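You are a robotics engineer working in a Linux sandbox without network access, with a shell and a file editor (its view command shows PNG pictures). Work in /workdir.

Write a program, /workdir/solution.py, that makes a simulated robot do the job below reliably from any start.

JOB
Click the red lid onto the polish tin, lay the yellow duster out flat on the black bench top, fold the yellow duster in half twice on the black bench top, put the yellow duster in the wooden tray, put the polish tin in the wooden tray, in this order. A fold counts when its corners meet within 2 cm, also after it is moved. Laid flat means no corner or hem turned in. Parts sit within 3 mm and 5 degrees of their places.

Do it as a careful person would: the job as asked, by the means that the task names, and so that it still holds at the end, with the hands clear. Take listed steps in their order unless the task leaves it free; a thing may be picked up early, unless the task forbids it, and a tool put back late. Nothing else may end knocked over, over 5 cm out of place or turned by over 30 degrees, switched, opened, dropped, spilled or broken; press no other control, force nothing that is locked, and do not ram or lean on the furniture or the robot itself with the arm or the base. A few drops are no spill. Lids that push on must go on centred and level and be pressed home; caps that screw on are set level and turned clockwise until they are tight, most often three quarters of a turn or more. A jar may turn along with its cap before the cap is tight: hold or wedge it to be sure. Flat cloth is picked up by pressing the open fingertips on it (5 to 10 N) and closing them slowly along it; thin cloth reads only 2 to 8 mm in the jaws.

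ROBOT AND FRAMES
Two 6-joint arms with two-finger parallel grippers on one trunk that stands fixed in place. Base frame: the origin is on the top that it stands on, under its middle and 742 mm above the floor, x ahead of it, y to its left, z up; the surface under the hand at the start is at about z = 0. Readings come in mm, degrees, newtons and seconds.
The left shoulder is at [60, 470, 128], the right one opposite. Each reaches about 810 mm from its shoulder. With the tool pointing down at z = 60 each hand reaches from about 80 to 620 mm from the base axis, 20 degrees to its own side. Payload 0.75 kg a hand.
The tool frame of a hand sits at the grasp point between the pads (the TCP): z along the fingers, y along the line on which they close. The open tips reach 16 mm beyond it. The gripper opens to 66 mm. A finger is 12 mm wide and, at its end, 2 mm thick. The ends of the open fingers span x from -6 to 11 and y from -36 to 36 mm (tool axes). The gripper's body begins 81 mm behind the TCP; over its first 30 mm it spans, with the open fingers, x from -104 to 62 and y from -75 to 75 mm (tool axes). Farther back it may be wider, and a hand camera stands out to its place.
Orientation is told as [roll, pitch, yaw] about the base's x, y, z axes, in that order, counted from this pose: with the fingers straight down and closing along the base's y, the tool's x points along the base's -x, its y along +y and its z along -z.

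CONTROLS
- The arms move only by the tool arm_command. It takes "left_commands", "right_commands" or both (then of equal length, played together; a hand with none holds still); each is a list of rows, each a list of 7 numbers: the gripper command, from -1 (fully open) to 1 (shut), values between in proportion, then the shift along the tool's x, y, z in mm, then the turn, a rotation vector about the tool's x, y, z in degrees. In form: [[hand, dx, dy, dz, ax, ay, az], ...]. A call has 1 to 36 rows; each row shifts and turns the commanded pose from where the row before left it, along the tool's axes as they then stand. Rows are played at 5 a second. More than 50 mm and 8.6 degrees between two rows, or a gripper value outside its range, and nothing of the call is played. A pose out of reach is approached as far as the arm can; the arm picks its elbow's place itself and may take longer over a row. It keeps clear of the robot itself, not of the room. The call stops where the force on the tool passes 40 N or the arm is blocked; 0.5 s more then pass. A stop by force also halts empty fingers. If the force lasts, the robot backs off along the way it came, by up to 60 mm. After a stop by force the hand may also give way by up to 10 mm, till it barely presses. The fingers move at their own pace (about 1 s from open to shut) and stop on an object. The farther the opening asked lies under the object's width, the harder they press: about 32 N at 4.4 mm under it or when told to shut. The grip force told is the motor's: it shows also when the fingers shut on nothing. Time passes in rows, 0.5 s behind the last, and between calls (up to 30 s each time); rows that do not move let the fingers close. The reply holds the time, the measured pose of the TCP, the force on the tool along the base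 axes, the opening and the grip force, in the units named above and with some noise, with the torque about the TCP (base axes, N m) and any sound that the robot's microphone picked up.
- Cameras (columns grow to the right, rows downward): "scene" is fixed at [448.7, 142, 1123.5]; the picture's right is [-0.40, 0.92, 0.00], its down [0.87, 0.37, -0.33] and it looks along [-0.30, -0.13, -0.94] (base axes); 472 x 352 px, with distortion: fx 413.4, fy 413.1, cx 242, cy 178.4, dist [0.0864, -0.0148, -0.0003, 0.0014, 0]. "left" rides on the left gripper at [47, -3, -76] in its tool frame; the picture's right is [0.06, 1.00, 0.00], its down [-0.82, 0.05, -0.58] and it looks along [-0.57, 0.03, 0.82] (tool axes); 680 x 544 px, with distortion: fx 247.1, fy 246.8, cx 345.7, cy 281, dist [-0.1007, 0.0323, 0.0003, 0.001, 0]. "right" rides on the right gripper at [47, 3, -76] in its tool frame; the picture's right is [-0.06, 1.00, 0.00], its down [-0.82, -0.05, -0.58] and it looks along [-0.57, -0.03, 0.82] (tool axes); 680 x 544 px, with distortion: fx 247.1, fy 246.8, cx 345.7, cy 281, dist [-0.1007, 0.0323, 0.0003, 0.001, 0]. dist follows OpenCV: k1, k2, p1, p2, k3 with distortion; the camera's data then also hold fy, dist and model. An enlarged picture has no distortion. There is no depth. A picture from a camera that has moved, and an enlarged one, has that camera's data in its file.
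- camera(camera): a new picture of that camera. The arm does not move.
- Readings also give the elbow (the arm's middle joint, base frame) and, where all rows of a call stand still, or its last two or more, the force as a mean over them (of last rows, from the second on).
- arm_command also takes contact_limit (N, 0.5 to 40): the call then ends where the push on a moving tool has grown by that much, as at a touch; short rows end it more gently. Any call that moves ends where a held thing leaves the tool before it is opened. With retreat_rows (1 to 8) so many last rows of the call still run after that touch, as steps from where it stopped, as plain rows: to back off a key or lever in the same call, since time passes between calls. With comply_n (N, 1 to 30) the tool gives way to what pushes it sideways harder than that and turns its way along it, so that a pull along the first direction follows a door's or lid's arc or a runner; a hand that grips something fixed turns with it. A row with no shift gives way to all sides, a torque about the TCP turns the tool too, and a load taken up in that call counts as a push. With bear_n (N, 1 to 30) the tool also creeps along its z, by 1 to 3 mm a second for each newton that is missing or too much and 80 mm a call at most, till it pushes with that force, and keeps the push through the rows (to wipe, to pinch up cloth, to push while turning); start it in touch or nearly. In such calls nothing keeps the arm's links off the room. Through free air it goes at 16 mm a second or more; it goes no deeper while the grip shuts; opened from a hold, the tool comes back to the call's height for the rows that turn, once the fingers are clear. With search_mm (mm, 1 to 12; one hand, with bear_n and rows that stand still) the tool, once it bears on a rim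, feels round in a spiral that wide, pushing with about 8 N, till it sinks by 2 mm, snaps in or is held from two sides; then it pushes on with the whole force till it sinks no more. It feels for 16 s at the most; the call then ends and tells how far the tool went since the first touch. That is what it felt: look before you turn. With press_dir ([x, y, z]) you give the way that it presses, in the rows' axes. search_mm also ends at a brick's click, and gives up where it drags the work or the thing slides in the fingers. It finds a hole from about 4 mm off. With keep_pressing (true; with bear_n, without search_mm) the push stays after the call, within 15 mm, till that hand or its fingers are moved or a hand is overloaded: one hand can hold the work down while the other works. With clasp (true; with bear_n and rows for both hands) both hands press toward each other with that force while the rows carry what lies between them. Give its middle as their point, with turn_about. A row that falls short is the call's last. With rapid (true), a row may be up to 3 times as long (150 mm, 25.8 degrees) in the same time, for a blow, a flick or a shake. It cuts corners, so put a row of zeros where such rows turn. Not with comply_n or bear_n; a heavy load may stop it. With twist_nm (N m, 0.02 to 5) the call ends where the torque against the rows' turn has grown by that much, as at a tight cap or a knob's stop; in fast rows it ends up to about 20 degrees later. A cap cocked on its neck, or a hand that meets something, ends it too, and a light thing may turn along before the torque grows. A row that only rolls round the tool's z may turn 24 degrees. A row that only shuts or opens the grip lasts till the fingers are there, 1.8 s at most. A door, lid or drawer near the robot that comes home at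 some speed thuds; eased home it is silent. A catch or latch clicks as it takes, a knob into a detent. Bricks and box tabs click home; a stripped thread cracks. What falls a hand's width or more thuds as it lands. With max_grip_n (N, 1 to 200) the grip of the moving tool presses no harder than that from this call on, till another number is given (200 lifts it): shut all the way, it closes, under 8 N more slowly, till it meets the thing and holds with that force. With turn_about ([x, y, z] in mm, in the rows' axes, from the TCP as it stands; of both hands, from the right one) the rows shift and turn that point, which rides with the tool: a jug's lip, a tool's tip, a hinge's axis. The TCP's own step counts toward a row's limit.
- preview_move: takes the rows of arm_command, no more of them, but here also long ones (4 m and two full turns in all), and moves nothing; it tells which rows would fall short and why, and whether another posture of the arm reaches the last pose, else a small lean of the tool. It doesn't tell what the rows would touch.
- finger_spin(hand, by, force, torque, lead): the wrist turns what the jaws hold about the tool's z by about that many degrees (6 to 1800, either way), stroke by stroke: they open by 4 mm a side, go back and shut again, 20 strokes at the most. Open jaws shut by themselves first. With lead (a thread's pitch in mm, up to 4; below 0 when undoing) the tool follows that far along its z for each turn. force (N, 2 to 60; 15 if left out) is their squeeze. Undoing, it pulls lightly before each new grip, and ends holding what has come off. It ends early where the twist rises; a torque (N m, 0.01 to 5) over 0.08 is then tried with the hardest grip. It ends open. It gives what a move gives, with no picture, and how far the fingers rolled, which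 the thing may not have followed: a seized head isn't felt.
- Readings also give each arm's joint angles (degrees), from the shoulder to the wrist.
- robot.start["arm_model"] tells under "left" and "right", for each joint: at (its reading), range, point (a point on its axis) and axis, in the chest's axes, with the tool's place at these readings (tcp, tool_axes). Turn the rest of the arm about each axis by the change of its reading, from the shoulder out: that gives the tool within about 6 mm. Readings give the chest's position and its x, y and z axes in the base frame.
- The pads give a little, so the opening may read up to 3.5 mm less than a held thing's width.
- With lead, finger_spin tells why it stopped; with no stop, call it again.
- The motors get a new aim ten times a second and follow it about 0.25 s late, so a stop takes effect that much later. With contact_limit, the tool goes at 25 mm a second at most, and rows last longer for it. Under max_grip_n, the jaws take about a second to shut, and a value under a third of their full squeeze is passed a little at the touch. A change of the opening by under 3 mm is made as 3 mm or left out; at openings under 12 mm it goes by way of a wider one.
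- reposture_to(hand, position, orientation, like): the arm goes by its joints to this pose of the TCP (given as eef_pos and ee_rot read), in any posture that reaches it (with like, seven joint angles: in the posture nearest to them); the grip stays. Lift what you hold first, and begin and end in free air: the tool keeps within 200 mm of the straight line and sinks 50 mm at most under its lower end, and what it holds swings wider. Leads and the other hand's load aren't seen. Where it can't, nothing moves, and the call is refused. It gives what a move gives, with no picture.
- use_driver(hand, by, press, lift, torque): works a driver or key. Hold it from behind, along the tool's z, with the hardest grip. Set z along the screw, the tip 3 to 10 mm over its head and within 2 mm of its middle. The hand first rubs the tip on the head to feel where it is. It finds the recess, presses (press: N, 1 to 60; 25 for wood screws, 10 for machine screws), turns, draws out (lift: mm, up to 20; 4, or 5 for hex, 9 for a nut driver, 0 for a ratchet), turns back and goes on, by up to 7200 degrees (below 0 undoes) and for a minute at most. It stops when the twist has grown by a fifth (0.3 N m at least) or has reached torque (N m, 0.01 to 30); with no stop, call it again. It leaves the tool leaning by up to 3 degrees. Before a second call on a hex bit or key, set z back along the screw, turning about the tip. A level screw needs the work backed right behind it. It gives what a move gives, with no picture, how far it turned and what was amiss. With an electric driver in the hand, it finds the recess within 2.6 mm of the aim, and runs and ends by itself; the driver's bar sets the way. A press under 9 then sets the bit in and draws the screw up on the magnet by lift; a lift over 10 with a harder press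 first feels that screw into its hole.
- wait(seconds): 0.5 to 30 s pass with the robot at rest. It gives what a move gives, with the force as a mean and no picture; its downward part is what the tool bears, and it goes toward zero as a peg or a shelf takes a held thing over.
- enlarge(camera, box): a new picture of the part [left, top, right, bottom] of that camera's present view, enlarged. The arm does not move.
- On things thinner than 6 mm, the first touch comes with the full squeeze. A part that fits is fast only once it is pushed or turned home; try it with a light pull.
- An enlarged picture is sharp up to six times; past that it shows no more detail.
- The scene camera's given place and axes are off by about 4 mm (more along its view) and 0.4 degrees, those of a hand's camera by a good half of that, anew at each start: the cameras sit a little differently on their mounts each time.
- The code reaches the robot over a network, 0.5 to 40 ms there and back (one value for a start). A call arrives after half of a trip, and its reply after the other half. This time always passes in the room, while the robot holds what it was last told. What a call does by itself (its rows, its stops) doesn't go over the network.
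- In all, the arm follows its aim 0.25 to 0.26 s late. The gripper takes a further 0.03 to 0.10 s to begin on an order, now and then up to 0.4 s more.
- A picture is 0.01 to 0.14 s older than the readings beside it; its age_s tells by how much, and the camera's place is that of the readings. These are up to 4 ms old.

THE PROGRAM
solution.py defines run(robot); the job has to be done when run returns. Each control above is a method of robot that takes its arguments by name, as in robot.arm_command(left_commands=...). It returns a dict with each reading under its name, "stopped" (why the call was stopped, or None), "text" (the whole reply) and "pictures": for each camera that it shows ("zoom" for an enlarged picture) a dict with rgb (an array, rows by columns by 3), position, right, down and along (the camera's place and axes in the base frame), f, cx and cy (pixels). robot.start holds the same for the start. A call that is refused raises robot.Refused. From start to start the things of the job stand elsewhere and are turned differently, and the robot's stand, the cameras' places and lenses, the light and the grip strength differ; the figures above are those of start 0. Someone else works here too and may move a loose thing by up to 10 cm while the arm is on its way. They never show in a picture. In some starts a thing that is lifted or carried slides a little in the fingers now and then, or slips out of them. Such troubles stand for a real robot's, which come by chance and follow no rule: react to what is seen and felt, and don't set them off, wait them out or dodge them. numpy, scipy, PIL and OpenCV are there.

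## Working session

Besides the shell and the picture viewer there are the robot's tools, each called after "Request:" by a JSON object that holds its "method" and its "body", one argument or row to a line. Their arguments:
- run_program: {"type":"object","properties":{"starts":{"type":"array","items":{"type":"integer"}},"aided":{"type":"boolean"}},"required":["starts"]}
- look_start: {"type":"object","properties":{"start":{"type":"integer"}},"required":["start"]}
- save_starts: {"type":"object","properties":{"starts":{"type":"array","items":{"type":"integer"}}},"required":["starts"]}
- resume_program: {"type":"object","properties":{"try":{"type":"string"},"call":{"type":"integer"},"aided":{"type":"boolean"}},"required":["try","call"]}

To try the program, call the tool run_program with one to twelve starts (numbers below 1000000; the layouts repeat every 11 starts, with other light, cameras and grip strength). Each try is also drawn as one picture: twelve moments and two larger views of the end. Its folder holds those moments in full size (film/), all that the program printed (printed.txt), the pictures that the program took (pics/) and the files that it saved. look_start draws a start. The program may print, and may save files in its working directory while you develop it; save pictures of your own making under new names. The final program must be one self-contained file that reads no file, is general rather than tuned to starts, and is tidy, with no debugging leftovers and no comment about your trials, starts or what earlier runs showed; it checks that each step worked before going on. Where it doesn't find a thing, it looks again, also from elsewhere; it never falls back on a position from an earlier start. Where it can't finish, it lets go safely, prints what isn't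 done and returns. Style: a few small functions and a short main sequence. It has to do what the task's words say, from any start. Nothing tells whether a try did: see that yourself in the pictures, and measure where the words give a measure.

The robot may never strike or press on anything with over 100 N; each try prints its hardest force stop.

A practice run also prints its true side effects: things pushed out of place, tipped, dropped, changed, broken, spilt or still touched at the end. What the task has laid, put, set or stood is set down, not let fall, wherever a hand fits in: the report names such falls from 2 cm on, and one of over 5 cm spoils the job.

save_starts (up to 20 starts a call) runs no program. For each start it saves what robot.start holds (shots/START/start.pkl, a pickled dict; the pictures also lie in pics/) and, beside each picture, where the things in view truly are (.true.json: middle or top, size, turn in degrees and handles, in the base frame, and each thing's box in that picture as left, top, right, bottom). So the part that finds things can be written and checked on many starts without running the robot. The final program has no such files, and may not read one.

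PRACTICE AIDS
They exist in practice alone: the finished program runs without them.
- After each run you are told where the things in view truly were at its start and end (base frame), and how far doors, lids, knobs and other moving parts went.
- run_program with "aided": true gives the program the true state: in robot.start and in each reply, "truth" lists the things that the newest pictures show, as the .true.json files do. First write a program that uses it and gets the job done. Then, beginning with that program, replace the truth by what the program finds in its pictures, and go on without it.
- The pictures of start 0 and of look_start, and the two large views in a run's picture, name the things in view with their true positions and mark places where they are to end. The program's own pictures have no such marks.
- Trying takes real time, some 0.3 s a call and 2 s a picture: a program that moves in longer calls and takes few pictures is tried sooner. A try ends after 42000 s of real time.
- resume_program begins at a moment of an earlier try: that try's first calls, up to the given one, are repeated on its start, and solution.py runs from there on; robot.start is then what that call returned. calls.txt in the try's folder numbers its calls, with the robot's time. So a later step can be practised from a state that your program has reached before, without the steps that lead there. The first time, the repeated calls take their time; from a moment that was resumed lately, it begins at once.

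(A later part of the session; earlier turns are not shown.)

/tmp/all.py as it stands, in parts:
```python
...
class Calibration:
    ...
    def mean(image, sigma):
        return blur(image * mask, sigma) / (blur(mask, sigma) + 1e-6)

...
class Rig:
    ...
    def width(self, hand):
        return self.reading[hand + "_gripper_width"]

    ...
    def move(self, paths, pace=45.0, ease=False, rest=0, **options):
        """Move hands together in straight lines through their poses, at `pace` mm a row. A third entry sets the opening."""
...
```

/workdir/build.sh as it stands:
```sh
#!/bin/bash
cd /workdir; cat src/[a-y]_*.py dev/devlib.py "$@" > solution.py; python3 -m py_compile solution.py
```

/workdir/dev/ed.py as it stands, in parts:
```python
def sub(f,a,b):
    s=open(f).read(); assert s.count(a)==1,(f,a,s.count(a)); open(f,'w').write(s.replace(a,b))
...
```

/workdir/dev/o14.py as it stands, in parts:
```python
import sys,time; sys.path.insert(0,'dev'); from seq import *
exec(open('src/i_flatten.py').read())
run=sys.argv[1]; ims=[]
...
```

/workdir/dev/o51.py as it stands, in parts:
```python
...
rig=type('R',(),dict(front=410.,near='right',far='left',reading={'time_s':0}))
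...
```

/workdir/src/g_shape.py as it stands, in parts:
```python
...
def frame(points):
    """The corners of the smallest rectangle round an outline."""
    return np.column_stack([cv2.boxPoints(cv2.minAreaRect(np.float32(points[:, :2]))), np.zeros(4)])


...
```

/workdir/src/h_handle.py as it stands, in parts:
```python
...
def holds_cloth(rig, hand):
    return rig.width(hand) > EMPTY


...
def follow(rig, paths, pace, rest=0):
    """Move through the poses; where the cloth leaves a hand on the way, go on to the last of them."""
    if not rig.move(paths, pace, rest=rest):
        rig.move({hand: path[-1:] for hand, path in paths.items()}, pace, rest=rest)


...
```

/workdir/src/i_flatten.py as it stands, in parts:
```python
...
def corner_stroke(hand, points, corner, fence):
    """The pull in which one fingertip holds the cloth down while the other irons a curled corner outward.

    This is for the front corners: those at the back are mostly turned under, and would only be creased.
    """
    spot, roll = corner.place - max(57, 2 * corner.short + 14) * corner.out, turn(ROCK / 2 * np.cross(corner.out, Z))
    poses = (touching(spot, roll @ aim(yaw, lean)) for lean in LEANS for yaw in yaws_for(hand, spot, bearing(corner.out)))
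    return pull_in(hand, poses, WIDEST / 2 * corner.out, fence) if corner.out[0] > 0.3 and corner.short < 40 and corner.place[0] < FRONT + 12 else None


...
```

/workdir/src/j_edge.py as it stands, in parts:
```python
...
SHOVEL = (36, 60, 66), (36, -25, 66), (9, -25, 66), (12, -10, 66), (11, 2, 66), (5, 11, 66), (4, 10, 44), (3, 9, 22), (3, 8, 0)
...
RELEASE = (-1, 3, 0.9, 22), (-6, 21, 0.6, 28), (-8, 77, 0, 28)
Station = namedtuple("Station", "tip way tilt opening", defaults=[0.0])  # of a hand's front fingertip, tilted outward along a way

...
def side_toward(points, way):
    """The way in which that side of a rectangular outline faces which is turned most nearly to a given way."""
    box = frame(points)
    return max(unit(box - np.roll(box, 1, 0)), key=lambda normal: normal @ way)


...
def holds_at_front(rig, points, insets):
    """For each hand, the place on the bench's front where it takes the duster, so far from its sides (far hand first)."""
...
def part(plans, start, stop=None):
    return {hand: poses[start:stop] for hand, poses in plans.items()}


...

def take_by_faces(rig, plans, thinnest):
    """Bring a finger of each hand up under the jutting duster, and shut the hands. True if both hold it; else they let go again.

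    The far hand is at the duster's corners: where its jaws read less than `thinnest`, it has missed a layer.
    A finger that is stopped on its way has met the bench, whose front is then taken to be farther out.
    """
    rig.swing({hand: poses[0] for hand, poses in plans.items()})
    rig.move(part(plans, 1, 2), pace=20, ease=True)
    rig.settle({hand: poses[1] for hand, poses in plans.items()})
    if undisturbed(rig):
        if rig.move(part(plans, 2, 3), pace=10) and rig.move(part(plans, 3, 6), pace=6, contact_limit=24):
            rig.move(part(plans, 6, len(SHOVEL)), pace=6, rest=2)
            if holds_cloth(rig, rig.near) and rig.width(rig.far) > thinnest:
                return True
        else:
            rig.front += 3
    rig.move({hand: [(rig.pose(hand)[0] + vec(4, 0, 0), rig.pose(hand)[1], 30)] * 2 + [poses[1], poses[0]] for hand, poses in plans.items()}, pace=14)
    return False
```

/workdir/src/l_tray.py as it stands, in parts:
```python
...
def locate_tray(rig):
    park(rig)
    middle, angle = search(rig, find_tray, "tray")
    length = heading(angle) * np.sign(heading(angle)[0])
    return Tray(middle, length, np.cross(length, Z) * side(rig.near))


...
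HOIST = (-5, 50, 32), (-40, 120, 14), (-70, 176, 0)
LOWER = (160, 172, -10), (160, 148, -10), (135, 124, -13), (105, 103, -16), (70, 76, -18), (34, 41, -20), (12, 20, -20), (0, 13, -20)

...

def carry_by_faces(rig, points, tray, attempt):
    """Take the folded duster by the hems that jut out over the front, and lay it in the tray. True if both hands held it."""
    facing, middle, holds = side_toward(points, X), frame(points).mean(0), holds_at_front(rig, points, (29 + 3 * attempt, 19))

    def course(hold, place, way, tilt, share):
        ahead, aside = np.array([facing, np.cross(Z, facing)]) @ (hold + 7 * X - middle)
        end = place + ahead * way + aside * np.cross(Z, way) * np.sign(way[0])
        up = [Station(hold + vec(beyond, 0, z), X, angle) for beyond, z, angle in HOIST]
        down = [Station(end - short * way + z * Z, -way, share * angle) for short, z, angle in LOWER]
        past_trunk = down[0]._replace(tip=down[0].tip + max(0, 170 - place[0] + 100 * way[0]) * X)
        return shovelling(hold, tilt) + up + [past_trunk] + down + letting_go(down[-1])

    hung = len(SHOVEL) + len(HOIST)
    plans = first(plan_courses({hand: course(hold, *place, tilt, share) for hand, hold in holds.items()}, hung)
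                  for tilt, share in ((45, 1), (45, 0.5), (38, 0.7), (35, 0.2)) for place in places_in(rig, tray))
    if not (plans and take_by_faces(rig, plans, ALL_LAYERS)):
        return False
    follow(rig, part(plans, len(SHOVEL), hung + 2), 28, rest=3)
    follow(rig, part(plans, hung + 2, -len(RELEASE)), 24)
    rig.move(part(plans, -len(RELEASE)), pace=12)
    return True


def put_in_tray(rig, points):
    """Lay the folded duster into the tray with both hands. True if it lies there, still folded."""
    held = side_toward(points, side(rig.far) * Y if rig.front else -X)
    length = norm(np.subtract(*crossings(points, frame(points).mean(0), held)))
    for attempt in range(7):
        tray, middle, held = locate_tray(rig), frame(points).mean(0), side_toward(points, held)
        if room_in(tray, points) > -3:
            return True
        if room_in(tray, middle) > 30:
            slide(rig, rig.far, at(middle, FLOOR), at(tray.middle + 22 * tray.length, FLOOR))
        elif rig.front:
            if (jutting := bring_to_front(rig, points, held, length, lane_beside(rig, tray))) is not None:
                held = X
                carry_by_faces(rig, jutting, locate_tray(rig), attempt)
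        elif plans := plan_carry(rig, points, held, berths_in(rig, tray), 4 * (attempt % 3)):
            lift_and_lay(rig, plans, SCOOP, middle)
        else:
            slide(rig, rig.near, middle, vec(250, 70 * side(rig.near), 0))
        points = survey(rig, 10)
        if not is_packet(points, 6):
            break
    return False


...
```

```bash
cd /workdir; ls runs | tail -30; ls runs/068_start260* 2>/dev/null; ls runs/068_start262; cat dev/full.py; cat dev/e34.py; cat dev/brief.sh
```

```text
061_start223
062_start223
063_start250
063_start251
063_start252
063_start253
063_start254
063_start255
063_start256
063_start257
063_start258
063_start259
063_start260
063_start261
064_start261
065_start256
066_start261
067_start261
068_start262
068_start263
068_start264
068_start265
068_start266
068_start267
068_start268
068_start269
068_start270
068_start271
068_start272
068_start273
cal.pkl
calls.txt
film
film.png
k_01lie.pkl
k_01lie.png
k_02lie.pkl
k_02lie.png
k_03lie.pkl
k_03lie.png
k_04hang.pkl
k_04hang.png
k_04lie.pkl
k_04lie.png
k_05hang.pkl
k_05hang.png
k_05lie.pkl
k_05lie.png
k_06lie.pkl
k_06lie.png
k_07lie.pkl
k_07lie.png
k_08hang.pkl
k_08hang.png
k_08lie.pkl
k_08lie.png
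k_09lie.pkl
k_09lie.png
k_10lie.pkl
k_10lie.png
k_11down.pkl
k_11down.png
k_11lie.pkl
k_11lie.png
k_11shut.pkl
k_11shut.png
k_12lie.pkl
k_12lie.png
k_13lie.pkl
k_13lie.png
k_14down.pkl
k_14down.png
k_14hang.pkl
k_14hang.png
k_14lie.pkl
k_14lie.png
k_14shut.pkl
k_14shut.png
k_15lie.pkl
k_15lie.png
k_16lie.pkl
k_16lie.png
k_17lie.pkl
k_17lie.png
k_18lie.pkl
k_18lie.png
log.txt
pics
printed.txt
solution.py
t_01lie.pkl
t_02lie.pkl
t_03lie.pkl
t_04lie.pkl
t_05lie.pkl
t_06lie.pkl
t_07lie.pkl
t_08lie.pkl
t_09lie.pkl
t_10lie.pkl
t_11lie.pkl
t_12lie.pkl
t_13lie.pkl
t_14lie.pkl
t_15lie.pkl
t_16lie.pkl
t_17lie.pkl
t_18lie.pkl
CAP = 1e9
for name in 'put_lid_on press_lid move_tin fetch draw_out fold_once fold_again turn_strip turn_over carry_by_faces take_by_faces slide put_in_tray bring_over lay_out'.split(): told(name)
@hooked('survey')
def _(old, rig, *a):
    if not a and rig.reading['time_s'] > CAP: raise Trouble('time is up')
    return old(rig, *a)
@hooked('plan_sheet')
def _(old, rig, points, edge, drape, *a):
    out = old(rig, points, edge, drape, *a)
    if out: log(f"> sheet {'-x' if drape.drag == 70 else '+x' if drape.drag < 50 else '*x'} twist {drape.twist:.0f} length {edge.length:.0f} worth {edge.worth:.2f}")
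    return out
@hooked('undisturbed')
def _(old, rig):
    out = old(rig)
    if not out: log('   DISTURBED', now(rig))
    return out
@hooked('locate_tray')
def _(old, rig):
    t = old(rig); log('   tray', t.middle, round(bearing(t.length)), (truth(rig, 'wooden tray') or {}).get('centre')); return t
@hooked('find_tin')
def _(old, rig):
    t = old(rig); log('   tin', now(rig), t, (truth(rig, 'polish tin lid') or {}).get('centre')); return t
@hooked('follow')
def _(old, rig, paths, pace, rest=0):
    old(rig, paths, pace, rest)
    if rest and norm(np.subtract(*[p[-1][0] for p in paths.values()])) < 400: keep(f'{N[0]:02d}hang', rig.look(rig.near)); dust(rig, f'hang w={[rig.width(h) for h in HANDS]}')
@hooked('press_and_shut')
def _(old, rig, draws, pinch):
    old(rig, draws, pinch)
    if pinch.layers[0]: log('   shut', now(rig), pinch.opening, {h: rig.width(h) for h in draws})
@hooked('nudge', Rig)
def _(old, rig, paths, **k):
    old(rig, paths, **k)
    if k.get('bear_n') == 5 and 'keep_pressing' not in k: log('   slid, off by', *[rig.pose(h)[0] - p[-1][0] for h, p in paths.items()])
@hooked('tug')
def _(old, rig, pulls):
    log(f'> tug {now(rig)}', *[f"{h} pull at {fingertips(p)[:2]} way {w[:2]} lean {np.degrees(np.arccos(-p[1][2, 2])):.0f};" for h, (p, w) in pulls.items()]); old(rig, pulls)
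@hooked('survey')
def _(old, rig, *a):
    points = old(rig, *a)
    if cover(points) > 0.88: log('   flaws', [(int(c.place[0]), int(c.place[1]), round(c.short), bool(c.sharp)) for c in whole_square(points)])
    return points
@hooked('find_front')
def _(old, rig):
    out = old(rig); log('   front', out); return out
@hooked('plan_courses')
def _(old, courses, k):
    out = old(courses, k)
    if out: log('   plan', {h: (c[0].tilt, c[-5].tilt, [round(np.degrees(np.arcsin(abs(out[h][i][1][:, 2] @ np.cross(c[i].way, Z))))) for i in (0, -1)], c[4].tip, c[-5].tip, round(bearing(c[-1].way))) for h, c in courses.items()})
    return out
S = dict(k=0)
@hooked('part')
def _(old, plans, start, stop=None):
    S['k'] = (start, stop) if not isinstance(plans['left'][0], Station) else 0; return old(plans, start, stop)
@hooked('move', Rig)
def _(old, rig, paths, *a, **k):
    tag, S['k'] = S['k'], 0; out = old(rig, paths, *a, **k)
    names = {(6, 9): 'shut', (9, -3): 'down', (14, -3): 'down'}
    if tag in names:
        goal = [np.round(fingertips(p[-1][:2]), 1).tolist() for p in (paths[h] for h in HANDS)]
        if 'truth' in rig.reading: keep(f'{N[0]:02d}{names[tag]}', rig.look_at(at(rig.pose('left')[0] + rig.pose('right')[0], 0) / 2, 170)); rig.look('scene')
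        dust(rig, f"{names[tag]} {now(rig)} goal {goal} tips {[np.round(fingertips(rig.pose(h)), 1).tolist() for h in HANDS]} w={[rig.width(h) for h in HANDS]}")
    return out
@hooked('iron')
def _(old, rig, pulls):
    log(f'> iron {now(rig)}', *[f"{h} pull at {fingertips(p)[:2]} way {w[:2]} lean {np.degrees(np.arccos(-p[1][2, 2])):.0f};" for h, (p, w) in pulls.items()]); old(rig, pulls)
CAP = 1100
#!/bin/bash
for d in "$@"; do echo "== $d"; grep -h "LIE\|flaws\|> sheet\|> tug\|> iron\|> draw\|> fetch\|> fold\|> unfold\|> turn\|> carry\|^< take\|> slide\|STOP\|DISTURB\|> rub\|> bring" runs/$d/log.txt | sed -e 's/   duster LIE/L/' -e 's/sides=.*frame/frame/' -e 's/\[\[.*\]\] //' -e 's/ worth.*//' -e 's/ Pinch.*//' -e 's/ pull at.*//' -e 's/cover=//' -e 's/   flaws //' -e 's/True/T/g' -e 's/False/F/g' -e 's/, /,/g' -e 's/\(> [a-z_]*\) t=[0-9]*/\1/' | cut -c1-120 | awk '{printf "%s%s", ($1=="L"?"\n":" | "), $0}' | cut -c1-250; echo; done
```

```bash
cd /workdir; cat dev/devlib.py; cat dev/fake.py; cat dev/ed.py
```

```text
import pickle, time, os, json, glob
np.set_printoptions(precision=1, suppress=True, linewidth=200)
T0 = time.time(); N = [0]
def log(*a):
    with open('log.txt', 'a') as f: print(*a, file=f)
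def start_no(): return int(os.getcwd().split('start')[-1].split('_')[0])
def run_no(): return int(os.getcwd().split('/')[-1][:3]) if 'runs' in os.getcwd() else 0
def now(rig): return f"t={rig.reading['time_s']:.0f}"
def truth(rig, name):
    return ([x for x in rig.reading.get('truth', []) if x['name'] == name and ('centre' in x or 'bench' in name)] + [None])[0]
def true_corners(rig):
    d = truth(rig, 'yellow duster'); return None if d is None else np.array(d['own_corners'])
def dust(rig, tag=''):
    d = truth(rig, 'yellow duster')
    if d is None: return log('   duster', tag)
    C = np.array(d['own_corners']); D = norm(C[:, None] - C); pairs = min(max(D[0, 1], D[2, 3]), max(D[0, 3], D[1, 2]))
    log('   duster', tag, np.int32(C).tolist(), 'open', d['lies_open'], 'top', d['top_z'], f'pairs {pairs:.0f} all {D.max():.0f} xy {norm(C[:, None, :2] - C[:, :2]).max():.0f}')
def show(rig, tag, hands=HANDS):
    for h in hands:
        p, R = rig.pose(h)
        log(f"   {tag} {now(rig)} {h} tip={fingertips((p, R))} z={np.round(R[:,2],2).tolist()} F={rig.reading[h+'_ft_force']} w={rig.width(h)} q={rig.joints(h)} {rig.reading['stopped'] or ''}")
def keep(name, pic):
    pickle.dump(pic, open(f'k_{name}.pkl', 'wb')); cv2.imwrite(f'k_{name}.png', pic['rgb'][..., ::-1]); return pic
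def hooked(name, owner=None):
    def wrapper(f):
        if owner: old = getattr(owner, name); setattr(owner, name, lambda *a, **k: f(old, *a, **k))
        else: old = globals()[name]; globals()[name] = lambda *a, **k: f(old, *a, **k)
    return wrapper
def told(name):
    @hooked(name)
    def _(old, rig, *a, **k):
        log(f'> {name} {now(rig)}', *[x if not isinstance(x, np.ndarray) or x.size < 4 else '.' for x in a if not isinstance(x, (dict, list, Tray))]); out = old(rig, *a, **k)
        if isinstance(out, (bool, np.bool_)): log(f'< {name} {out}')
        return out
@hooked('look_at', Rig)
def _(old, rig, *a): rig.last = old(rig, *a); return rig.last
@hooked('send', Rig)
def _(old, rig, rows, **k):
    ok = old(rig, rows, **k)
    if not ok: log('   STOP', now(rig), rig.reading['stopped'], {h: (fingertips(rig.pose(h)), rig.reading[h + '_ft_force']) for h in rows})
    return ok
@hooked('survey')
def _(old, rig, *a):
    points = old(rig, *a); N[0] += 1; keep(f'{N[0]:02d}lie', rig.last); q = corners(points)
    if 'truth' in rig.reading: rig.look('scene')
    dust(rig, f"LIE {N[0]} {now(rig)} cover={cover(points):.3f} sides={sides(q)} frame={sides(frame(points))[:2]}")
    pickle.dump((points, truth(rig, 'yellow duster'), rig.calibration.values), open(f't_{N[0]:02d}lie.pkl', 'wb')); return points
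@hooked('pinch_up')
def _(old, rig, poses, pinch, *a):
    out = old(rig, poses, pinch, *a)
    log(f'   pinch {now(rig)} {tuple(pinch)} {out}', *[f"{h} at {fingertips(p)[:2]} closing {bearing(p[1][:, 1]):.0f} lean {np.degrees(np.arccos(-p[1][2, 2])):.0f} w={rig.width(h)}" for h, p in poses.items()]); return out
@hooked('calibrate')
def _(old, rig):
    old(rig); pickle.dump((None, rig.calibration.values), open('cal.pkl', 'wb'))
def begin(robot):
    rig = Rig(robot); rig.near, rig.far = HANDS if start_no() % 11 == 7 else HANDS[::-1]; calibrate(rig); return rig
"""dry run: an ideal arm without physics, to catch coding errors and poses out of reach"""
import pickle, sys, os, runpy, numpy as np, json, glob
os.makedirs('/tmp/dry_start%s'%sys.argv[1],exist_ok=True); os.chdir('/tmp/dry_start%s'%sys.argv[1]); open('log.txt','w')
S=runpy.run_path('/workdir/solution.py'); G=S['run'].__globals__; globals().update({k:v for k,v in G.items() if not k.startswith('__')})
class Fake:
    class Refused(Exception): pass
    def __init__(s,n):
        s.start=pickle.load(open(f'/workdir/shots/{n}/start.pkl','rb')); s.T=json.load(open(f'/workdir/shots/{n}/pics/000_scene.true.json'))['things']
        s.r=dict(s.start); s.r.update(text='heard: snap',stopped=None); s.P={h:(vec(*s.r[h+'_eef_pos']),Rotation.from_euler('xyz',s.r[h+'_ee_rot'],degrees=True).as_matrix()@FINGERS_DOWN) for h in HANDS}; s.q={h:inverse(h,*s.P[h]) for h in HANDS}; s.n=0; s.thick=55
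    def arm_command(s,rapid=False,**k):
        s.n+=1; json.dumps(k)
        for h in HANDS:
            rows=k.get(h+'_commands')
            if not rows: continue
            assert len(rows)<=36; p,R=s.P[h]; assert not (rapid and 'bear_n' in k)
            for r in rows:
                assert norm(vec(*r[1:4]))<=(150 if rapid else 50) and norm(vec(*r[4:]))<=(25.8 if rapid else 8.6),r
                p=p+R@r[1:4]; R=R@turn(r[4:]); q=inverse(h,p,R,s.q[h][3])
                if np.any(q<vec(-174,-104,16,-174,-104,-174)) or np.any(q>vec(172,70,170,172,125,172)) or np.abs(q-s.q[h]).max()>35: print('call',s.n,'t',round(s.r['time_s'],1),h,'LIMIT',p,q,s.q[h])
                if not has_room(p,R): print('t',round(s.r['time_s'],1),h,'TRUNK',p,round(min(norm(b[:2]+0.24*(b[2]-50)*X[:2]) for b in p+BODY@R.T)))
                s.q[h]=q
            s.P[h]=p,R; n=len(rows); m=-1 if h=='left' else 1
            s.r.update({h+'_eef_pos':p.tolist(),h+'_ee_rot':Rotation.from_matrix(R@FINGERS_DOWN).as_euler('xyz',degrees=True).tolist(),h+'_joint angles':[m*q[0],q[1],0,q[2],m*q[3],q[4],m*q[5]],h+'_gripper_width':max(s.thick,33*(1-rows[-1][0]))})
        s.r['time_s']+=n*0.2+0.5; return dict(s.r)
    def camera(s,camera): return dict(s.r)
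    def wait(s,seconds): s.r['time_s']+=seconds; return dict(s.r)
    def enlarge(s,camera,box): return {'pictures':{'zoom':s.start['pictures'][camera]}}
f=Fake(int(sys.argv[1])); where={t['name']:vec(*t.get('centre',t.get('top',[0,0,0]))) for t in f.T}; s=1 if int(sys.argv[1])%11==7 else -1
G['calibrate']=lambda rig:None; Rig.PLAY=np.zeros(6)
G['undisturbed']=lambda *a:True
G['find_front']=lambda rig:None if s>0 else 407.
G['find_round']=lambda pic,thing,*a,**k:(at(where.get('polish tin lid' if thing.name=='red lid' else 'polish tin',vec(300,300*s,0)),thing.top),thing.radius)
G['lid_in_hand']=lambda rig,hand,pic,held:held
old_down=G['set_down']
def set_down(rig,hand,spot,h): old_down(rig,hand,spot,h); where['polish tin']=spot
G['set_down']=set_down
old_pack=G['pack_tin']
def rect(c,w,h,a=0):
    Q=[c+turn(a*Z)@vec(i*w/2,j*h/2,0) for i,j in((1,1),(-1,1),(-1,-1),(1,-1))]
    return evened(np.concatenate([np.linspace(Q[k-1],Q[k],120,endpoint=False) for k in range(4)]))
heap=rect(at(where['yellow duster'],0),110,200); tray=G['locate_tray'](type('R',(Rig,),{'near':'left' if s>0 else 'right'})(Fake(int(sys.argv[1]))))
seq=[heap,heap,rect(vec(240,170*s,0),90,280,10),rect(vec(240,170*s,0),230,290,20),rect(vec(235,170*s,0),310,310,3),rect(vec(233,92*s,0),312,155,2),rect(vec(252,70*s,0),157,157,-2)]
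if s<0: seq=seq[:-2]+[rect(vec(258,-171,0),157,316,1),rect(vec(274,75*s,0),312,155,0),rect(vec(196,75*s,0),157,157,-2),rect(vec(352,G['lane_beside'](type('R',(),{'front':407.,'far':'left'}),tray),0),157,157,0)]
seq+=[rect(tray.middle+35*tray.length,157,157,bearing(tray.length))]+[rect(tray.middle+78*tray.length-37*tray.across,150,150,bearing(tray.length))]*7
if os.environ.get('SEQ'): seq=eval(os.environ['SEQ'])+[seq[-1]]*9; f.thick=3
def survey(rig,z=3):
    park(rig,rest=2); f.thick=3 if len(seq)>7 else 55; log('survey',now(rig),len(seq)); return seq.pop(0)
G['survey']=survey
if len(sys.argv)>2:
    rng=np.random.default_rng(1)
    seq=[pickle.load(open(x,'rb'))[0] for d in sys.argv[2:] for x in sorted(glob.glob('/workdir/runs/'+d+'/t_*lie.pkl'))]
    def survey(rig,z=3):
        park(rig,rest=2); f.thick=rng.choice([3,3,3,3,3,1.2,6.5]); log('survey',now(rig),len(seq)); G['PATIENCE']=G['CAP']=1e9
        if not seq: raise Trouble('end of replay')
        return seq.pop(0).copy()
    G['survey']=survey
G['run'](f); print('time',round(f.r['time_s']),'calls',f.n,'left',len(seq))
def sub(f,a,b):
    s=open(f).read(); assert s.count(a)==1,(f,a,s.count(a)); open(f,'w').write(s.replace(a,b))
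def cut(f,a,b,new):
    s=open(f).read(); i=s.index(a); j=s.index(b,i) if b else len(s); open(f,'w').write(s[:i]+new+s[j:])
```

```bash
cd /workdir; for d in runs/068_*; do echo == $d; grep -h "> carry\|> turn_over\|duster shut\|duster hang\|duster down" $d/log.txt | awk '/> carry|> turn_over/{p=1} p' | sed -e 's/goal.*w=/w=/' -e 's/\[\[.*\]\] //' | cut -c1-120; done
```

```text
== runs/068_start262
> turn_over t=303 . 0
   duster shut t=329 w=[2.7, 2.7] open 0.49 top 28.0 pairs 18 all 309 xy 308
   duster down t=335 w=[2.7, 2.3] open 0.25 top 37.0 pairs 17 all 43 xy 25
> carry_by_faces t=373 . 0
   duster shut t=386 w=[3.8, 4.9] open 0.25 top 31.0 pairs 13 all 18 xy 12
   duster hang w=[3.8, 4.6] open 0.07 top 192.0 pairs 14 all 19 xy 6
   duster down t=394 w=[3.8, 4.9] open 0.23 top 43.0 pairs 15 all 20 xy 8
== runs/068_start263
> turn_over t=566 . 0
   duster shut t=592 w=[2.3, 2.3] open 0.5 top 28.0 pairs 7 all 304 xy 303
   duster down t=598 w=[2.3, 2.3] open 0.25 top 37.0 pairs 8 all 41 xy 21
> carry_by_faces t=622 . 0
   duster shut t=635 w=[4.0, 4.3] open 0.25 top 35.0 pairs 5 all 11 xy 5
   duster hang w=[4.0, 4.0] open 0.07 top 194.0 pairs 4 all 9 xy 4
   duster down t=644 w=[4.0, 4.0] open 0.24 top 47.0 pairs 5 all 9 xy 4
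== runs/068_start264
> turn_over t=725 . 0
   duster shut t=751 w=[2.4, 2.4] open 0.51 top 24.0 pairs 11 all 304 xy 303
   duster down t=758 w=[2.0, 2.4] open 0.26 top 31.0 pairs 15 all 34 xy 28
> carry_by_faces t=781 . 0
   duster shut t=794 w=[4.0, 5.2] open 0.24 top 29.0 pairs 6 all 11 xy 9
   duster hang w=[4.0, 4.8] open 0.07 top 195.0 pairs 6 all 12 xy 5
   duster down t=803 w=[4.0, 4.8] open 0.24 top 40.0 pairs 6 all 11 xy 6
== runs/068_start265
> turn_over t=350 . 0
   duster shut t=376 w=[2.4, 2.4] open 0.5 top 34.0 pairs 10 all 308 xy 306
   duster down t=383 w=[2.4, 2.1] open 0.25 top 44.0 pairs 11 all 44 xy 19
> carry_by_faces t=406 . 0
   duster shut t=419 w=[3.8, 4.9] open 0.25 top 31.0 pairs 7 all 9 xy 8
   duster hang w=[3.8, 4.5] open 0.07 top 194.0 pairs 5 all 8 xy 7
   duster down t=428 w=[3.8, 4.5] open 0.24 top 43.0 pairs 4 all 8 xy 8
== runs/068_start266
== runs/068_start267
> turn_over t=679 . 0
   duster shut t=705 w=[2.5, 2.2] open 0.51 top 30.0 pairs 7 all 307 xy 306
   duster down t=711 w=[2.5, 2.5] open 0.26 top 50.0 pairs 8 all 53 xy 25
> carry_by_faces t=749 . 0
   duster shut t=766 w=[4.0, 4.7] open 0.25 top 28.0 pairs 5 all 10 xy 7
   duster hang w=[4.0, 4.7] open 0.06 top 189.0 pairs 5 all 8 xy 6
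   duster down t=775 w=[4.3, 4.7] open 0.25 top 36.0 pairs 5 all 9 xy 7
== runs/068_start268
> turn_over t=443 . 0
   duster shut t=469 w=[2.5, 2.2] open 0.49 top 28.0 pairs 3 all 304 xy 303
   duster down t=475 w=[2.5, 2.2] open 0.24 top 39.0 pairs 5 all 38 xy 22
> carry_by_faces t=498 . 0
   duster shut t=511 w=[4.2, 4.5] open 0.24 top 32.0 pairs 5 all 10 xy 10
   duster hang w=[4.0, 4.3] open 0.06 top 192.0 pairs 4 all 10 xy 10
   duster down t=520 w=[4.2, 4.3] open 0.23 top 48.0 pairs 5 all 12 xy 11
== runs/068_start269
> turn_over t=353 . 0
   duster shut t=366 w=[2.6, 2.4] open 0.49 top 27.0 pairs 7 all 308 xy 307
   duster down t=373 w=[2.6, 2.4] open 0.24 top 35.0 pairs 8 all 42 xy 25
> carry_by_faces t=397 . 0
   duster shut t=410 w=[4.1, 3.1] open 0.24 top 43.0 pairs 3 all 7 xy 6
   duster hang w=[4.1, 2.7] open 0.08 top 195.0 pairs 3 all 7 xy 6
   duster down t=419 w=[4.1, 2.7] open 0.23 top 52.0 pairs 4 all 7 xy 6
== runs/068_start270
> turn_over t=383 . 0
   duster shut t=410 w=[2.3, 2.3] open 0.51 top 29.0 pairs 4 all 309 xy 308
   duster down t=416 w=[2.5, 2.3] open 0.24 top 44.0 pairs 5 all 46 xy 21
> carry_by_faces t=441 . 0
   duster shut t=456 w=[2.3, 4.1] open 0.27 top 29.0 pairs 6 all 35 xy 16
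   duster hang w=[2.1, 4.1] open 0.12 top 192.0 pairs 23 all 200 xy 180
   duster down t=466 w=[2.1, 4.1] open 0.26 top 41.0 pairs 25 all 173 xy 171
   duster hang w=[3.0, 3.7] open 0.16 top 329.0 pairs 110 all 292 xy 270
   duster hang w=[3.5, 4.1] open 0.17 top 333.0 pairs 93 all 246 xy 245
   duster hang w=[3.0, 2.3] open 0.21 top 319.0 pairs 89 all 201 xy 199
   duster hang w=[2.3, 3.0] open 0.2 top 333.0 pairs 243 all 256 xy 217
   duster hang w=[2.5, 3.5] open 0.21 top 333.0 pairs 204 all 260 xy 224
   duster hang w=[1.8, 1.8] open 0.2 top 319.0 pairs 226 all 344 xy 294
   duster hang w=[2.5, 2.3] open 0.14 top 334.0 pairs 241 all 365 xy 292
   duster hang w=[2.5, 3.0] open 0.18 top 349.0 pairs 277 all 366 xy 303
   duster hang w=[2.5, 2.3] open 0.12 top 176.0 pairs 17 all 321 xy 321
> turn_over t=1090 . 0
   duster shut t=1116 w=[2.3, 2.5] open 0.49 top 27.0 pairs 15 all 312 xy 311
   duster down t=1122 w=[2.3, 2.3] open 0.25 top 40.0 pairs 16 all 45 xy 23
> carry_by_faces t=1147 . 0
   duster shut t=1162 w=[3.7, 4.4] open 0.25 top 34.0 pairs 7 all 12 xy 11
   duster hang w=[3.7, 4.4] open 0.07 top 194.0 pairs 6 all 12 xy 12
   duster down t=1171 w=[4.6, 4.4] open 0.24 top 44.0 pairs 6 all 13 xy 12
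== runs/068_start271
== runs/068_start272
> turn_over t=458 . 0
   duster shut t=484 w=[2.6, 2.6] open 0.48 top 30.0 pairs 9 all 310 xy 309
   duster down t=490 w=[2.6, 2.6] open 0.24 top 40.0 pairs 3 all 43 xy 19
> carry_by_faces t=514 . 0
   duster shut t=527 w=[2.9, 7.3] open 0.24 top 35.0 pairs 5 all 16 xy 14
   duster hang w=[2.3, 7.3] open 0.09 top 194.0 pairs 23 all 177 xy 145
   duster down t=536 w=[2.6, 7.3] open 0.25 top 39.0 pairs 41 all 115 xy 111
== runs/068_start273
> turn_over t=489 . 0
   duster shut t=502 w=[2.2, 2.2] open 0.49 top 27.0 pairs 9 all 305 xy 304
   duster down t=508 w=[2.2, 2.2] open 0.25 top 30.0 pairs 4 all 36 xy 24
> carry_by_faces t=533 . 0
   duster shut t=546 w=[3.8, 4.8] open 0.24 top 30.0 pairs 6 all 8 xy 7
   duster hang w=[3.8, 4.5] open 0.06 top 190.0 pairs 6 all 8 xy 8
   duster down t=555 w=[4.5, 4.8] open 0.24 top 42.0 pairs 6 all 8 xy 8
```

```bash
cd /workdir; cat > /tmp/e.py <<'EOF'
import sys; sys.path.insert(0,'dev')
from ed import *
f='src/j_edge.py'
sub(f,'''Station = namedtuple("Station",''','''TWO_LAYERS, ALL_LAYERS = 1.7, 3.3  # the least that jaws read with the strip between them, and with the twice folded duster
Station = namedtuple("Station",''')
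sub(f,'''def take_by_faces(rig, plans, thinnest):
    """Bring a finger of each hand up under the jutting duster, and shut the hands. True if both hold it; else they let go again.

    The far hand is at the duster's corners: where its jaws read less than `thinnest`, it has missed a layer.
    A finger''','''def holds_layers(rig, thinnest):
    """Whether both hands hold the duster. The far one is at its corners: if its jaws read less than `thinnest`, a layer is out."""
    return holds_cloth(rig, rig.near) and rig.width(rig.far) > thinnest


def take_by_faces(rig, plans, thinnest):
    """Bring a finger of each hand up under the jutting duster, and shut the hands. True if both hold it; else they let go again.

    A finger''')
sub(f,'''            if holds_cloth(rig, rig.near) and rig.width(rig.far) > thinnest:
''','''            if holds_layers(rig, thinnest):
''')
f='src/l_tray.py'
sub(f,'(12, 20, -20), (0, 13, -20)','(12, 23, -20), (0, 17, -20)')
sub(f,'(70, 76, -18), (34, 41, -20)','(70, 77, -18), (34, 43, -20)')
sub(f,'''def carry_by_faces(rig, points, tray, attempt):
    """Take the folded duster by the hems that jut out over the front, and lay it in the tray. True if both hands held it."""
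    facing, middle, holds = side_toward(points, X), frame(points).mean(0), holds_at_front(rig, points, (29 + 3 * attempt, 19))
''','''def carry_by_faces(rig, points, tray, deeper):
    """Take the folded duster by the hems that jut out over the front, and lay it in the tray. False if a layer slipped out on the way."""
    front, middle, holds = side_toward(points, X), frame(points).mean(0), holds_at_front(rig, points, (29 + deeper, 19))
''')
sub(f,'np.array([facing, np.cross(Z, facing)])','np.array([front, np.cross(Z, front)])')
sub(f,'''    if not (plans and take_by_faces(rig, plans, ALL_LAYERS)):
        return False
    follow(rig, part(plans, len(SHOVEL), hung + 2), 28, rest=3)
    follow(rig, part(plans, hung + 2, -len(RELEASE)), 24)
    rig.move(part(plans, -len(RELEASE)), pace=12)
    return True
''','''    if not (plans and take_by_faces(rig, plans, ALL_LAYERS)):
        return True
    follow(rig, part(plans, len(SHOVEL), hung + 2), 28, rest=3)
    follow(rig, part(plans, hung + 2, -len(RELEASE)), 24)
    whole = holds_layers(rig, ALL_LAYERS - 0.3)
    rig.move(part(plans, -len(RELEASE)), pace=12)
    return whole
''')
sub(f,'''                carry_by_faces(rig, jutting, locate_tray(rig), attempt)
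''','''                if not carry_by_faces(rig, jutting, locate_tray(rig), 5 * (attempt % 3)):
                    break
''')
sub('src/i_flatten.py','corner.short < 40 and','corner.short < 54 and')
EOF
python3 /tmp/e.py; cat dev/o50.py; cat dev/o51.py
```

```text
import runpy, numpy as np, pickle, os, sys, time
os.makedirs('/tmp/dry_start8',exist_ok=True); os.chdir('/tmp/dry_start8'); open('log.txt','w')
S=runpy.run_path('/workdir/solution.py'); G=S['run'].__globals__; globals().update({k:v for k,v in G.items() if not k.startswith('__')})
def rect(c,w,h,a=0):
    Q=[c+turn(a*Z)@vec(i*w/2,j*h/2,0) for i,j in((1,1),(-1,1),(-1,-1),(1,-1))]
    return evened(np.concatenate([np.linspace(Q[k-1],Q[k],120,endpoint=False) for k in range(4)]))
rig=type('R',(),dict(front=410.,near='right',far='left',reading={'time_s':0}))
G['take_by_faces']=lambda *a:False
T={0:(218,224,6),1:(145,232,7),2:(203,213,-4),3:(78,219,5),4:(213,179,-5),5:(188,237,17),6:(73,220,1),8:(132,213,5),9:(206,222,14),10:(189,247,9)}
for k,(x,y,b) in T.items():
  for dy in (-10,8):
    tray=Tray(vec(x,y,0),heading(b),heading(b+90)); lane=lane_beside(rig,tray); t=time.time()
    log(k,lane,dy); carry_by_faces(rig,rect(vec(355,lane+dy,0),157,157),tray,0); log('@ %.1f'%(time.time()-t))
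os.system("grep -v '^[<>]' log.txt | tr '\n' ' ' | sed 's/@ \\([0-9.]*\\)/\\1\\n/g' | sed 's/array//g' | cut -c1-220")
import runpy, numpy as np, pickle, os, sys, time
os.makedirs('/tmp/dry_start8',exist_ok=True); os.chdir('/tmp/dry_start8'); open('log.txt','w')
S=runpy.run_path('/workdir/solution.py'); G=S['run'].__globals__; globals().update({k:v for k,v in G.items() if not k.startswith('__')})
def rect(c,w,h,a=0):
    Q=[c+turn(a*Z)@vec(i*w/2,j*h/2,0) for i,j in((1,1),(-1,1),(-1,-1),(1,-1))]
    return evened(np.concatenate([np.linspace(Q[k-1],Q[k],120,endpoint=False) for k in range(4)]))
rig=type('R',(),dict(front=410.,near='right',far='left',reading={'time_s':0}))
G['take_by_faces']=lambda *a:False
for (x,y,b) in [(74,218,4),(74,222,6),(78,214,4),(82,222,6),(70,218,0),(74,222,2),(100,218,4),(115,210,0)]:
    tray=Tray(vec(x,y,0),heading(b),heading(b+90)); lane=lane_beside(rig,tray); t=time.time()
    log(x,y,b,lane); carry_by_faces(rig,rect(vec(355,lane,0),157,157),tray,0); log('@ %.1f'%(time.time()-t))
os.system("grep -v '^[<>]' log.txt | tr '\n' ' ' | sed 's/@ \\([0-9.]*\\)/\\1\\n/g' | sed 's/array//g' | cut -c1-220")
```

```bash
cd /workdir; ./build.sh dev/full.py dev/e34.py; sed -e 's/for dy in (-10,8):/for dy,de in ((-10,0),(8,0),(0,5),(0,10)):/' -e 's/tray,0); log/tray,de); log/' -e 's/log(k,lane,dy)/log(k,lane,dy,de)/' dev/o50.py > dev/o53.py; time python3 dev/o53.py; python3 dev/o51.py
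```

```text
0 10 -10 0    plan {'left': (45, -20, [31, 29], ([421. ,  49.5,   2. ]), ([224.8, 274.5,  29. ]), -174), 'right': (45, -20, [35, 35], ([421. , -59.5,   2. ]), ([236.2, 166.1,  29. ]), -174)} 0.1
 0 10 8 0    plan {'left': (45, -20, [27, 27], ([421. ,  67.5,   2. ]), ([224.8, 274.5,  29. ]), -174), 'right': (45, -20, [35, 35], ([421. , -41.5,   2. ]), ([236.2, 166.1,  29. ]), -174)} 0.1
 0 10 0 5    plan {'left': (45, -20, [31, 31], ([421. ,  54.5,   2. ]), ([225.3, 269.5,  29. ]), -174), 'right': (45, -20, [35, 35], ([421. , -49.5,   2. ]), ([236.2, 166.1,  29. ]), -174)} 0.1
 0 10 0 10    plan {'left': (45, -20, [31, 31], ([421. ,  49.5,   2. ]), ([225.8, 264.5,  29. ]), -174), 'right': (45, -20, [35, 35], ([421. , -49.5,   2. ]), ([236.2, 166.1,  29. ]), -174)} 0.1
 1 25 -10 0    plan {'left': (45, -20, [29, 25], ([421. ,  64.5,   2. ]), ([210.4, 289.9,  29. ]), -173), 'right': (45, -20, [39, 39], ([421. , -44.5,   2. ]), ([223.7, 181.7,  29. ]), -173)} 0.1
 1 25 8 0    plan {'left': (45, -20, [25, 25], ([421. ,  82.5,   2. ]), ([210.4, 289.9,  29. ]), -173), 'right': (45, -20, [39, 39], ([421. , -26.5,   2. ]), ([223.7, 181.7,  29. ]), -173)} 0.1
 1 25 0 5    plan {'left': (45, -20, [27, 25], ([421. ,  69.5,   2. ]), ([211. , 284.9,  29. ]), -173), 'right': (45, -20, [39, 39], ([421. , -34.5,   2. ]), ([223.7, 181.7,  29. ]), -173)} 0.1
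 1 25 0 10    plan {'left': (45, -20, [29, 27], ([421. ,  64.5,   2. ]), ([211.6, 280. ,  29. ]), -173), 'right': (45, -20, [39, 39], ([421. , -34.5,   2. ]), ([223.7, 181.7,  29. ]), -173)} 0.1
 2 -20 -10 0    plan {'left': (45, -20, [37, 33], ([421. ,  19.5,   2. ]), ([234.4, 260.4,  29. ]), 176), 'right': (45, -20, [29, 29], ([421. , -89.5,   2. ]), ([226.8, 151.7,  29. ]), 176)} 0.1
 2 -20 8 0    plan {'left': (45, -20, [33, 33], ([421. ,  37.5,   2. ]), ([234.4, 260.4,  29. ]), 176), 'right': (45, -20, [29, 29], ([421. , -71.5,   2. ]), ([226.8, 151.7,  29. ]), 176)} 0.1
 2 -20 0 5    plan {'left': (45, -20, [35, 35], ([421. ,  24.5,   2. ]), ([234. , 255.4,  29. ]), 176), 'right': (45, -20, [29, 29], ([421. , -79.5,   2. ]), ([226.8, 151.7,  29. ]), 176)} 0.1
 2 -20 0 10    plan {'left': (45, -20, [37, 35], ([421. ,  19.5,   2. ]), ([233.7, 250.5,  29. ]), 176), 'right': (45, -20, [29, 29], ([421. , -79.5,   2. ]), ([226.8, 151.7,  29. ]), 176)} 0.1
 3 30 -10 0    plan {'left': (45, -20, [27, 25], ([421. ,  69.5,   2. ]), ([156.8, 258. ,  29. ]), 172), 'right': (45, -20, [33, 33], ([421. , -39.5,   2. ]), ([141.6, 150.1,  29. ]), 172)} 2.6
 3 30 8 0    plan {'left': (45, -20, [25, 25], ([421. ,  87.5,   2. ]), ([156.8, 258. ,  29. ]), 172), 'right': (45, -20, [35, 33], ([421. , -21.5,   2. ]), ([141.6, 150.1,  29. ]), 172)} 2.6
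 3 30 0 5    plan {'left': (45, -20, [27, 25], ([421. ,  74.5,   2. ]), ([168. , 254.1,  29. ]), 172), 'right': (45, -20, [35, 35], ([421. , -29.5,   2. ]), ([153.5, 151.1,  29. ]), 172)} 2.9
 3 30 0 10    plan {'left': (45, -20, [27, 27], ([421. ,  69.5,   2. ]), ([167.3, 249.1,  29. ]), 172), 'right': (45, -20, [35, 35], ([421. , -29.5,   2. ]), ([153.5, 151.1,  29. ]), 172)} 2.9
 4 -55 -10 0    plan {'left': (45, -20, [43, 43], ([421. , -15.5,   2. ]), ([229.3, 227.3,  29. ]), 175), 'right': (45, -20, [23, 23], ([ 421. , -124.5,    2. ]), ([219.8, 118.7,  29. ]), 175)} 0.1
 4 -55 8 0    plan {'left': (45, -20, [39, 39], ([421. ,   2.5,   2. ]), ([229.3, 227.3,  29. ]), 175), 'right': (45, -20, [23, 23], ([ 421. , -106.5,    2. ]), ([219.8, 118.7,  29. ]), 175)} 0.1
 4 -55 0 5    plan {'left': (45, -20, [41, 41], ([421. , -10.5,   2. ]), ([228.8, 222.3,  29. ]), 175), 'right': (45, -20, [23, 23], ([ 421. , -114.5,    2. ]), ([219.8, 118.7,  29. ]), 175)} 0.1
 4 -55 0 10    plan {'left': (45, -20, [43, 43], ([421. , -15.5,   2. ]), ([228.4, 217.3,  29. ]), 175), 'right': (45, -20, [23, 23], ([ 421. , -114.5,    2. ]), ([219.8, 118.7,  29. ]), 175)} 0.1
 5 30 -10 0    plan {'left': (45, -20, [27, 27], ([421. ,  69.5,   2. ]), ([185. , 287.8,  29. ]), -163), 'right': (45, -20, [47, 47], ([421. , -39.5,   2. ]), ([216.9, 183.6,  29. ]), -163)} 0.2
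 5 30 8 0    plan {'left': (45, -20, [25, 25], ([421. ,  87.5,   2. ]), ([185. , 287.8,  29. ]), -163), 'right': (45, -20, [47, 47], ([421. , -21.5,   2. ]), ([216.9, 183.6,  29. ]), -163)} 0.2
 5 30 0 5    plan {'left': (45, -20, [27, 27], ([421. ,  74.5,   2. ]), ([186.5, 283.1,  29. ]), -163), 'right': (45, -20, [47, 47], ([421. , -29.5,   2. ]), ([216.9, 183.6,  29. ]), -163)} 0.2
 5 30 0 10    plan {'left': (45, -20, [27, 27], ([421. ,  69.5,   2. ]), ([187.9, 278.3,  29. ]), -163), 'right': (45, -20, [47, 47], ([421. , -29.5,   2. ]), ([216.9, 183.6,  29. ]), -163)} 0.2
 6 30 -10 0    plan {'left': (45, -20, [27, 23], ([421. ,  69.5,   2. ]), ([154.3, 253.4,  29. ]), 168), 'right': (45, -20, [35, 35], ([421. , -39.5,   2. ]), ([131.6, 146.8,  29. ]), 168)} 2.6
 6 30 8 0    plan {'left': (45, -20, [25, 23], ([421. ,  87.5,   2. ]), ([154.3, 253.4,  29. ]), 168), 'right': (45, -20, [35, 35], ([421. , -21.5,   2. ]), ([131.6, 146.8,  29. ]), 168)} 2.6
 6 30 0 5    plan {'left': (45, -20, [27, 25], ([421. ,  74.5,   2. ]), ([153.2, 248.5,  29. ]), 168), 'right': (45, -20, [35, 35], ([421. , -29.5,   2. ]), ([131.6, 146.8,  29. ]), 168)} 2.6
 6 30 0 10    plan {'left': (45, -20, [27, 27], ([421. ,  69.5,   2. ]), ([152.2, 243.6,  29. ]), 168), 'right': (45, -20, [35, 35], ([421. , -29.5,   2. ]), ([131.6, 146.8,  29. ]), 168)} 2.7
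 8 5 -10 0    plan {'left': (45, -20, [31, 29], ([421. ,  44.5,   2. ]), ([199.4, 268.6,  29. ]), -175), 'right': (45, -20, [29, 29], ([421. , -64.5,   2. ]), ([208.9, 160. ,  29. ]), -175)} 0.1
 8 5 8 0    plan {'left': (45, -20, [29, 29], ([421. ,  62.5,   2. ]), ([199.4, 268.6,  29. ]), -175), 'right': (45, -20, [31, 31], ([421. , -46.5,   2. ]), ([208.9, 160. ,  29. ]), -175)} 0.1
 8 5 0 5    plan {'left': (45, -20, [31, 31], ([421. ,  49.5,   2. ]), ([199.8, 263.6,  29. ]), -175), 'right': (45, -20, [31, 31], ([421. , -54.5,   2. ]), ([208.9, 160. ,  29. ]), -175)} 0.1
 8 5 0 10    plan {'left': (45, -20, [31, 31], ([421. ,  44.5,   2. ]), ([200.3, 258.6,  29. ]), -175), 'right': (45, -20, [31, 31], ([421. , -54.5,   2. ]), ([208.9, 160. ,  29. ]), -175)} 0.1
 9 15 -10 0    plan {'left': (45, -20, [31, 31], ([421. ,  54.5,   2. ]), ([221.2, 276.8,  29. ]), -166), 'right': (45, -20, [45, 45], ([421. , -54.5,   2. ]), ([247.6, 171. ,  29. ]), -166)} 0.1
 9 15 8 0    plan {'left': (45, -20, [27, 27], ([421. ,  72.5,   2. ]), ([221.2, 276.8,  29. ]), -166), 'right': (45, -20, [45, 45], ([421. , -36.5,   2. ]), ([247.6, 171. ,  29. ]), -166)} 0.1
 9 15 0 5    plan {'left': (45, -20, [29, 29], ([421. ,  59.5,   2. ]), ([222.4, 272. ,  29. ]), -166), 'right': (45, -20, [45, 45], ([421. , -44.5,   2. ]), ([247.6, 171. ,  29. ]), -166)} 0.1
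 9 15 0 10    plan {'left': (45, -20, [31, 31], ([421. ,  54.5,   2. ]), ([223.6, 267.1,  29. ]), -166), 'right': (45, -20, [45, 45], ([421. , -44.5,   2. ]), ([247.6, 171. ,  29. ]), -166)} 0.1
 10 30 -10 0    plan {'left': (45, -20, [27, 23], ([421. ,  69.5,   2. ]), ([208.9, 300.3,  29. ]), -171), 'right': (45, -20, [43, 43], ([421. , -39.5,   2. ]), ([226. , 192.6,  29. ]), -171)} 0.1
 10 30 8 0    plan {'left': (45, -20, [25, 23], ([421. ,  87.5,   2. ]), ([208.9, 300.3,  29. ]), -171), 'right': (45, -20, [43, 43], ([421. , -21.5,   2. ]), ([226. , 192.6,  29. ]), -171)} 0.1
 10 30 0 5    plan {'left': (45, -20, [27, 23], ([421. ,  74.5,   2. ]), ([209.7, 295.3,  29. ]), -171), 'right': (45, -20, [43, 43], ([421. , -29.5,   2. ]), ([226. , 192.6,  29. ]), -171)} 0.1
 10 30 0 10    plan {'left': (45, -20, [27, 25], ([421. ,  69.5,   2. ]), ([210.5, 290.4,  29. ]), -171), 'right': (45, -20, [43, 43], ([421. , -29.5,   2. ]), ([226. , 192.6,  29. ]), -171)} 0.1
 
74 218 4 30    plan {'left': (45, -20, [25, 25], ([421. ,  79.5,   2. ]), ([153.4, 255.6,  29. ]), 171), 'right': (45, -20, [35, 33], ([421. , -29.5,   2. ]), ([136.4, 148. ,  29. ]), 171)} 2.8
 74 222 6 30    plan {'left': (45, -20, [25, 23], ([421. ,  79.5,   2. ]), ([164. , 263.6,  29. ]), 173), 'right': (45, -20, [35, 35], ([421. , -29.5,   2. ]), ([150.7, 155.4,  29. ]), 173)} 3.3
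 78 214 4 30    plan {'left': (45, -20, [25, 25], ([421. ,  79.5,   2. ]), ([169.4, 252.5,  29. ]), 171), 'right': (45, -20, [35, 33], ([421. , -29.5,   2. ]), ([152.3, 144.8,  29. ]), 171)} 3.4
 82 222 6 30    plan {'left': (45, -20, [25, 23], ([421. ,  79.5,   2. ]), ([160.1, 262.4,  29. ]), 173), 'right': (45, -20, [35, 35], ([421. , -29.5,   2. ]), ([146.8, 154.2,  29. ]), 173)} 3.0
 70 218 0 30    plan {'left': (45, -20, [25, 25], ([421. ,  79.5,   2. ]), ([151.9, 250. ,  29. ]), 167), 'right': (45, -20, [35, 35], ([421. , -29.5,   2. ]), ([127.3, 143.8,  29. ]), 167)} 3.0
 74 222 2 30    plan {'left': (45, -20, [25, 23], ([421. ,  79.5,   2. ]), ([154.7, 256.8,  29. ]), 169), 'right': (45, -20, [35, 35], ([421. , -29.5,   2. ]), ([133.9, 149.8,  29. ]), 169)} 3.0
 100 218 4 10    plan {'left': (45, -20, [29, 27], ([421. ,  59.5,   2. ]), ([180.3, 273.2,  29. ]), -176), 'right': (45, -20, [31, 31], ([421. , -49.5,   2. ]), ([187.9, 164.5,  29. ]), -176)} 0.3
 115 210 0 -10    plan {'left': (45, -20, [33, 29], ([421. ,  39.5,   2. ]), ([199. , 259.5,  29. ]), -180), 'right': (45, -20, [29, 29], ([421. , -69.5,   2. ]), ([199. , 150.5,  29. ]), -180)} 0.3
 
real	0m25.540s
user	0m25.600s
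sys	0m0.070s
```

```bash
cd /workdir; sed -i -e 's/f.thick=3 if len/f.thick=3.8 if len/' -e 's/f.thick=3$/f.thick=3.8/' -e 's/rng.choice(\[3,3,3,3,3,/rng.choice([3,3.8,3.8,3.8,3.8,/' dev/fake.py; for n in 0 3 4 5 7 10; do (python3 dev/fake.py $n > /tmp/dry$n.txt 2>&1 &) ; done; sleep 45; for n in 0 3 4 5 7 10; do echo == $n; tail -5 /tmp/dry$n.txt; done; grep -c . /tmp/dry_start0/log.txt; grep "^[<>]" /tmp/dry_start0/log.txt | cut -c1-100 | tail -22
```

```text
== 0
time 254 calls 139 left 4
== 3
t 215.0 right TRUNK [ 43.6 152.6 132.5] 42
time 259 calls 139 left 4
== 4
time 258 calls 139 left 4
== 5
time 241 calls 128 left 4
== 7
time 245 calls 140 left 4
== 10
time 257 calls 139 left 4
65
> lay_out t=43
> fetch t=43 . 15
> draw_out t=66 . [240. -10.   0.] Pinch(opening=48, force=11, slant=0, thinnest=1.65, layers=(0, in
> sheet +x twist -20 length 298 worth 2.32
> fold_once t=119 . 0
< fold_once True
> turn_strip t=145 . 0
< turn_strip True
> turn_over t=160 . 0
> take_by_faces t=160 1.7
< take_by_faces True
< turn_over True
> put_in_tray t=182 .
> slide t=182 right [196.  -74.5   0. ] [353.  10.   0.] -87.99999029877016
< slide True
> carry_by_faces t=197 . 0
> take_by_faces t=197 3.3
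< take_by_faces True
< carry_by_faces True
< put_in_tray True
> move_tin t=221 right [ 280.  -540.    38.5] [260. -25.   0.] 12
> move_tin t=238 left [260.  -25.   38.5] [105.9 259.5   6. ] 44
```

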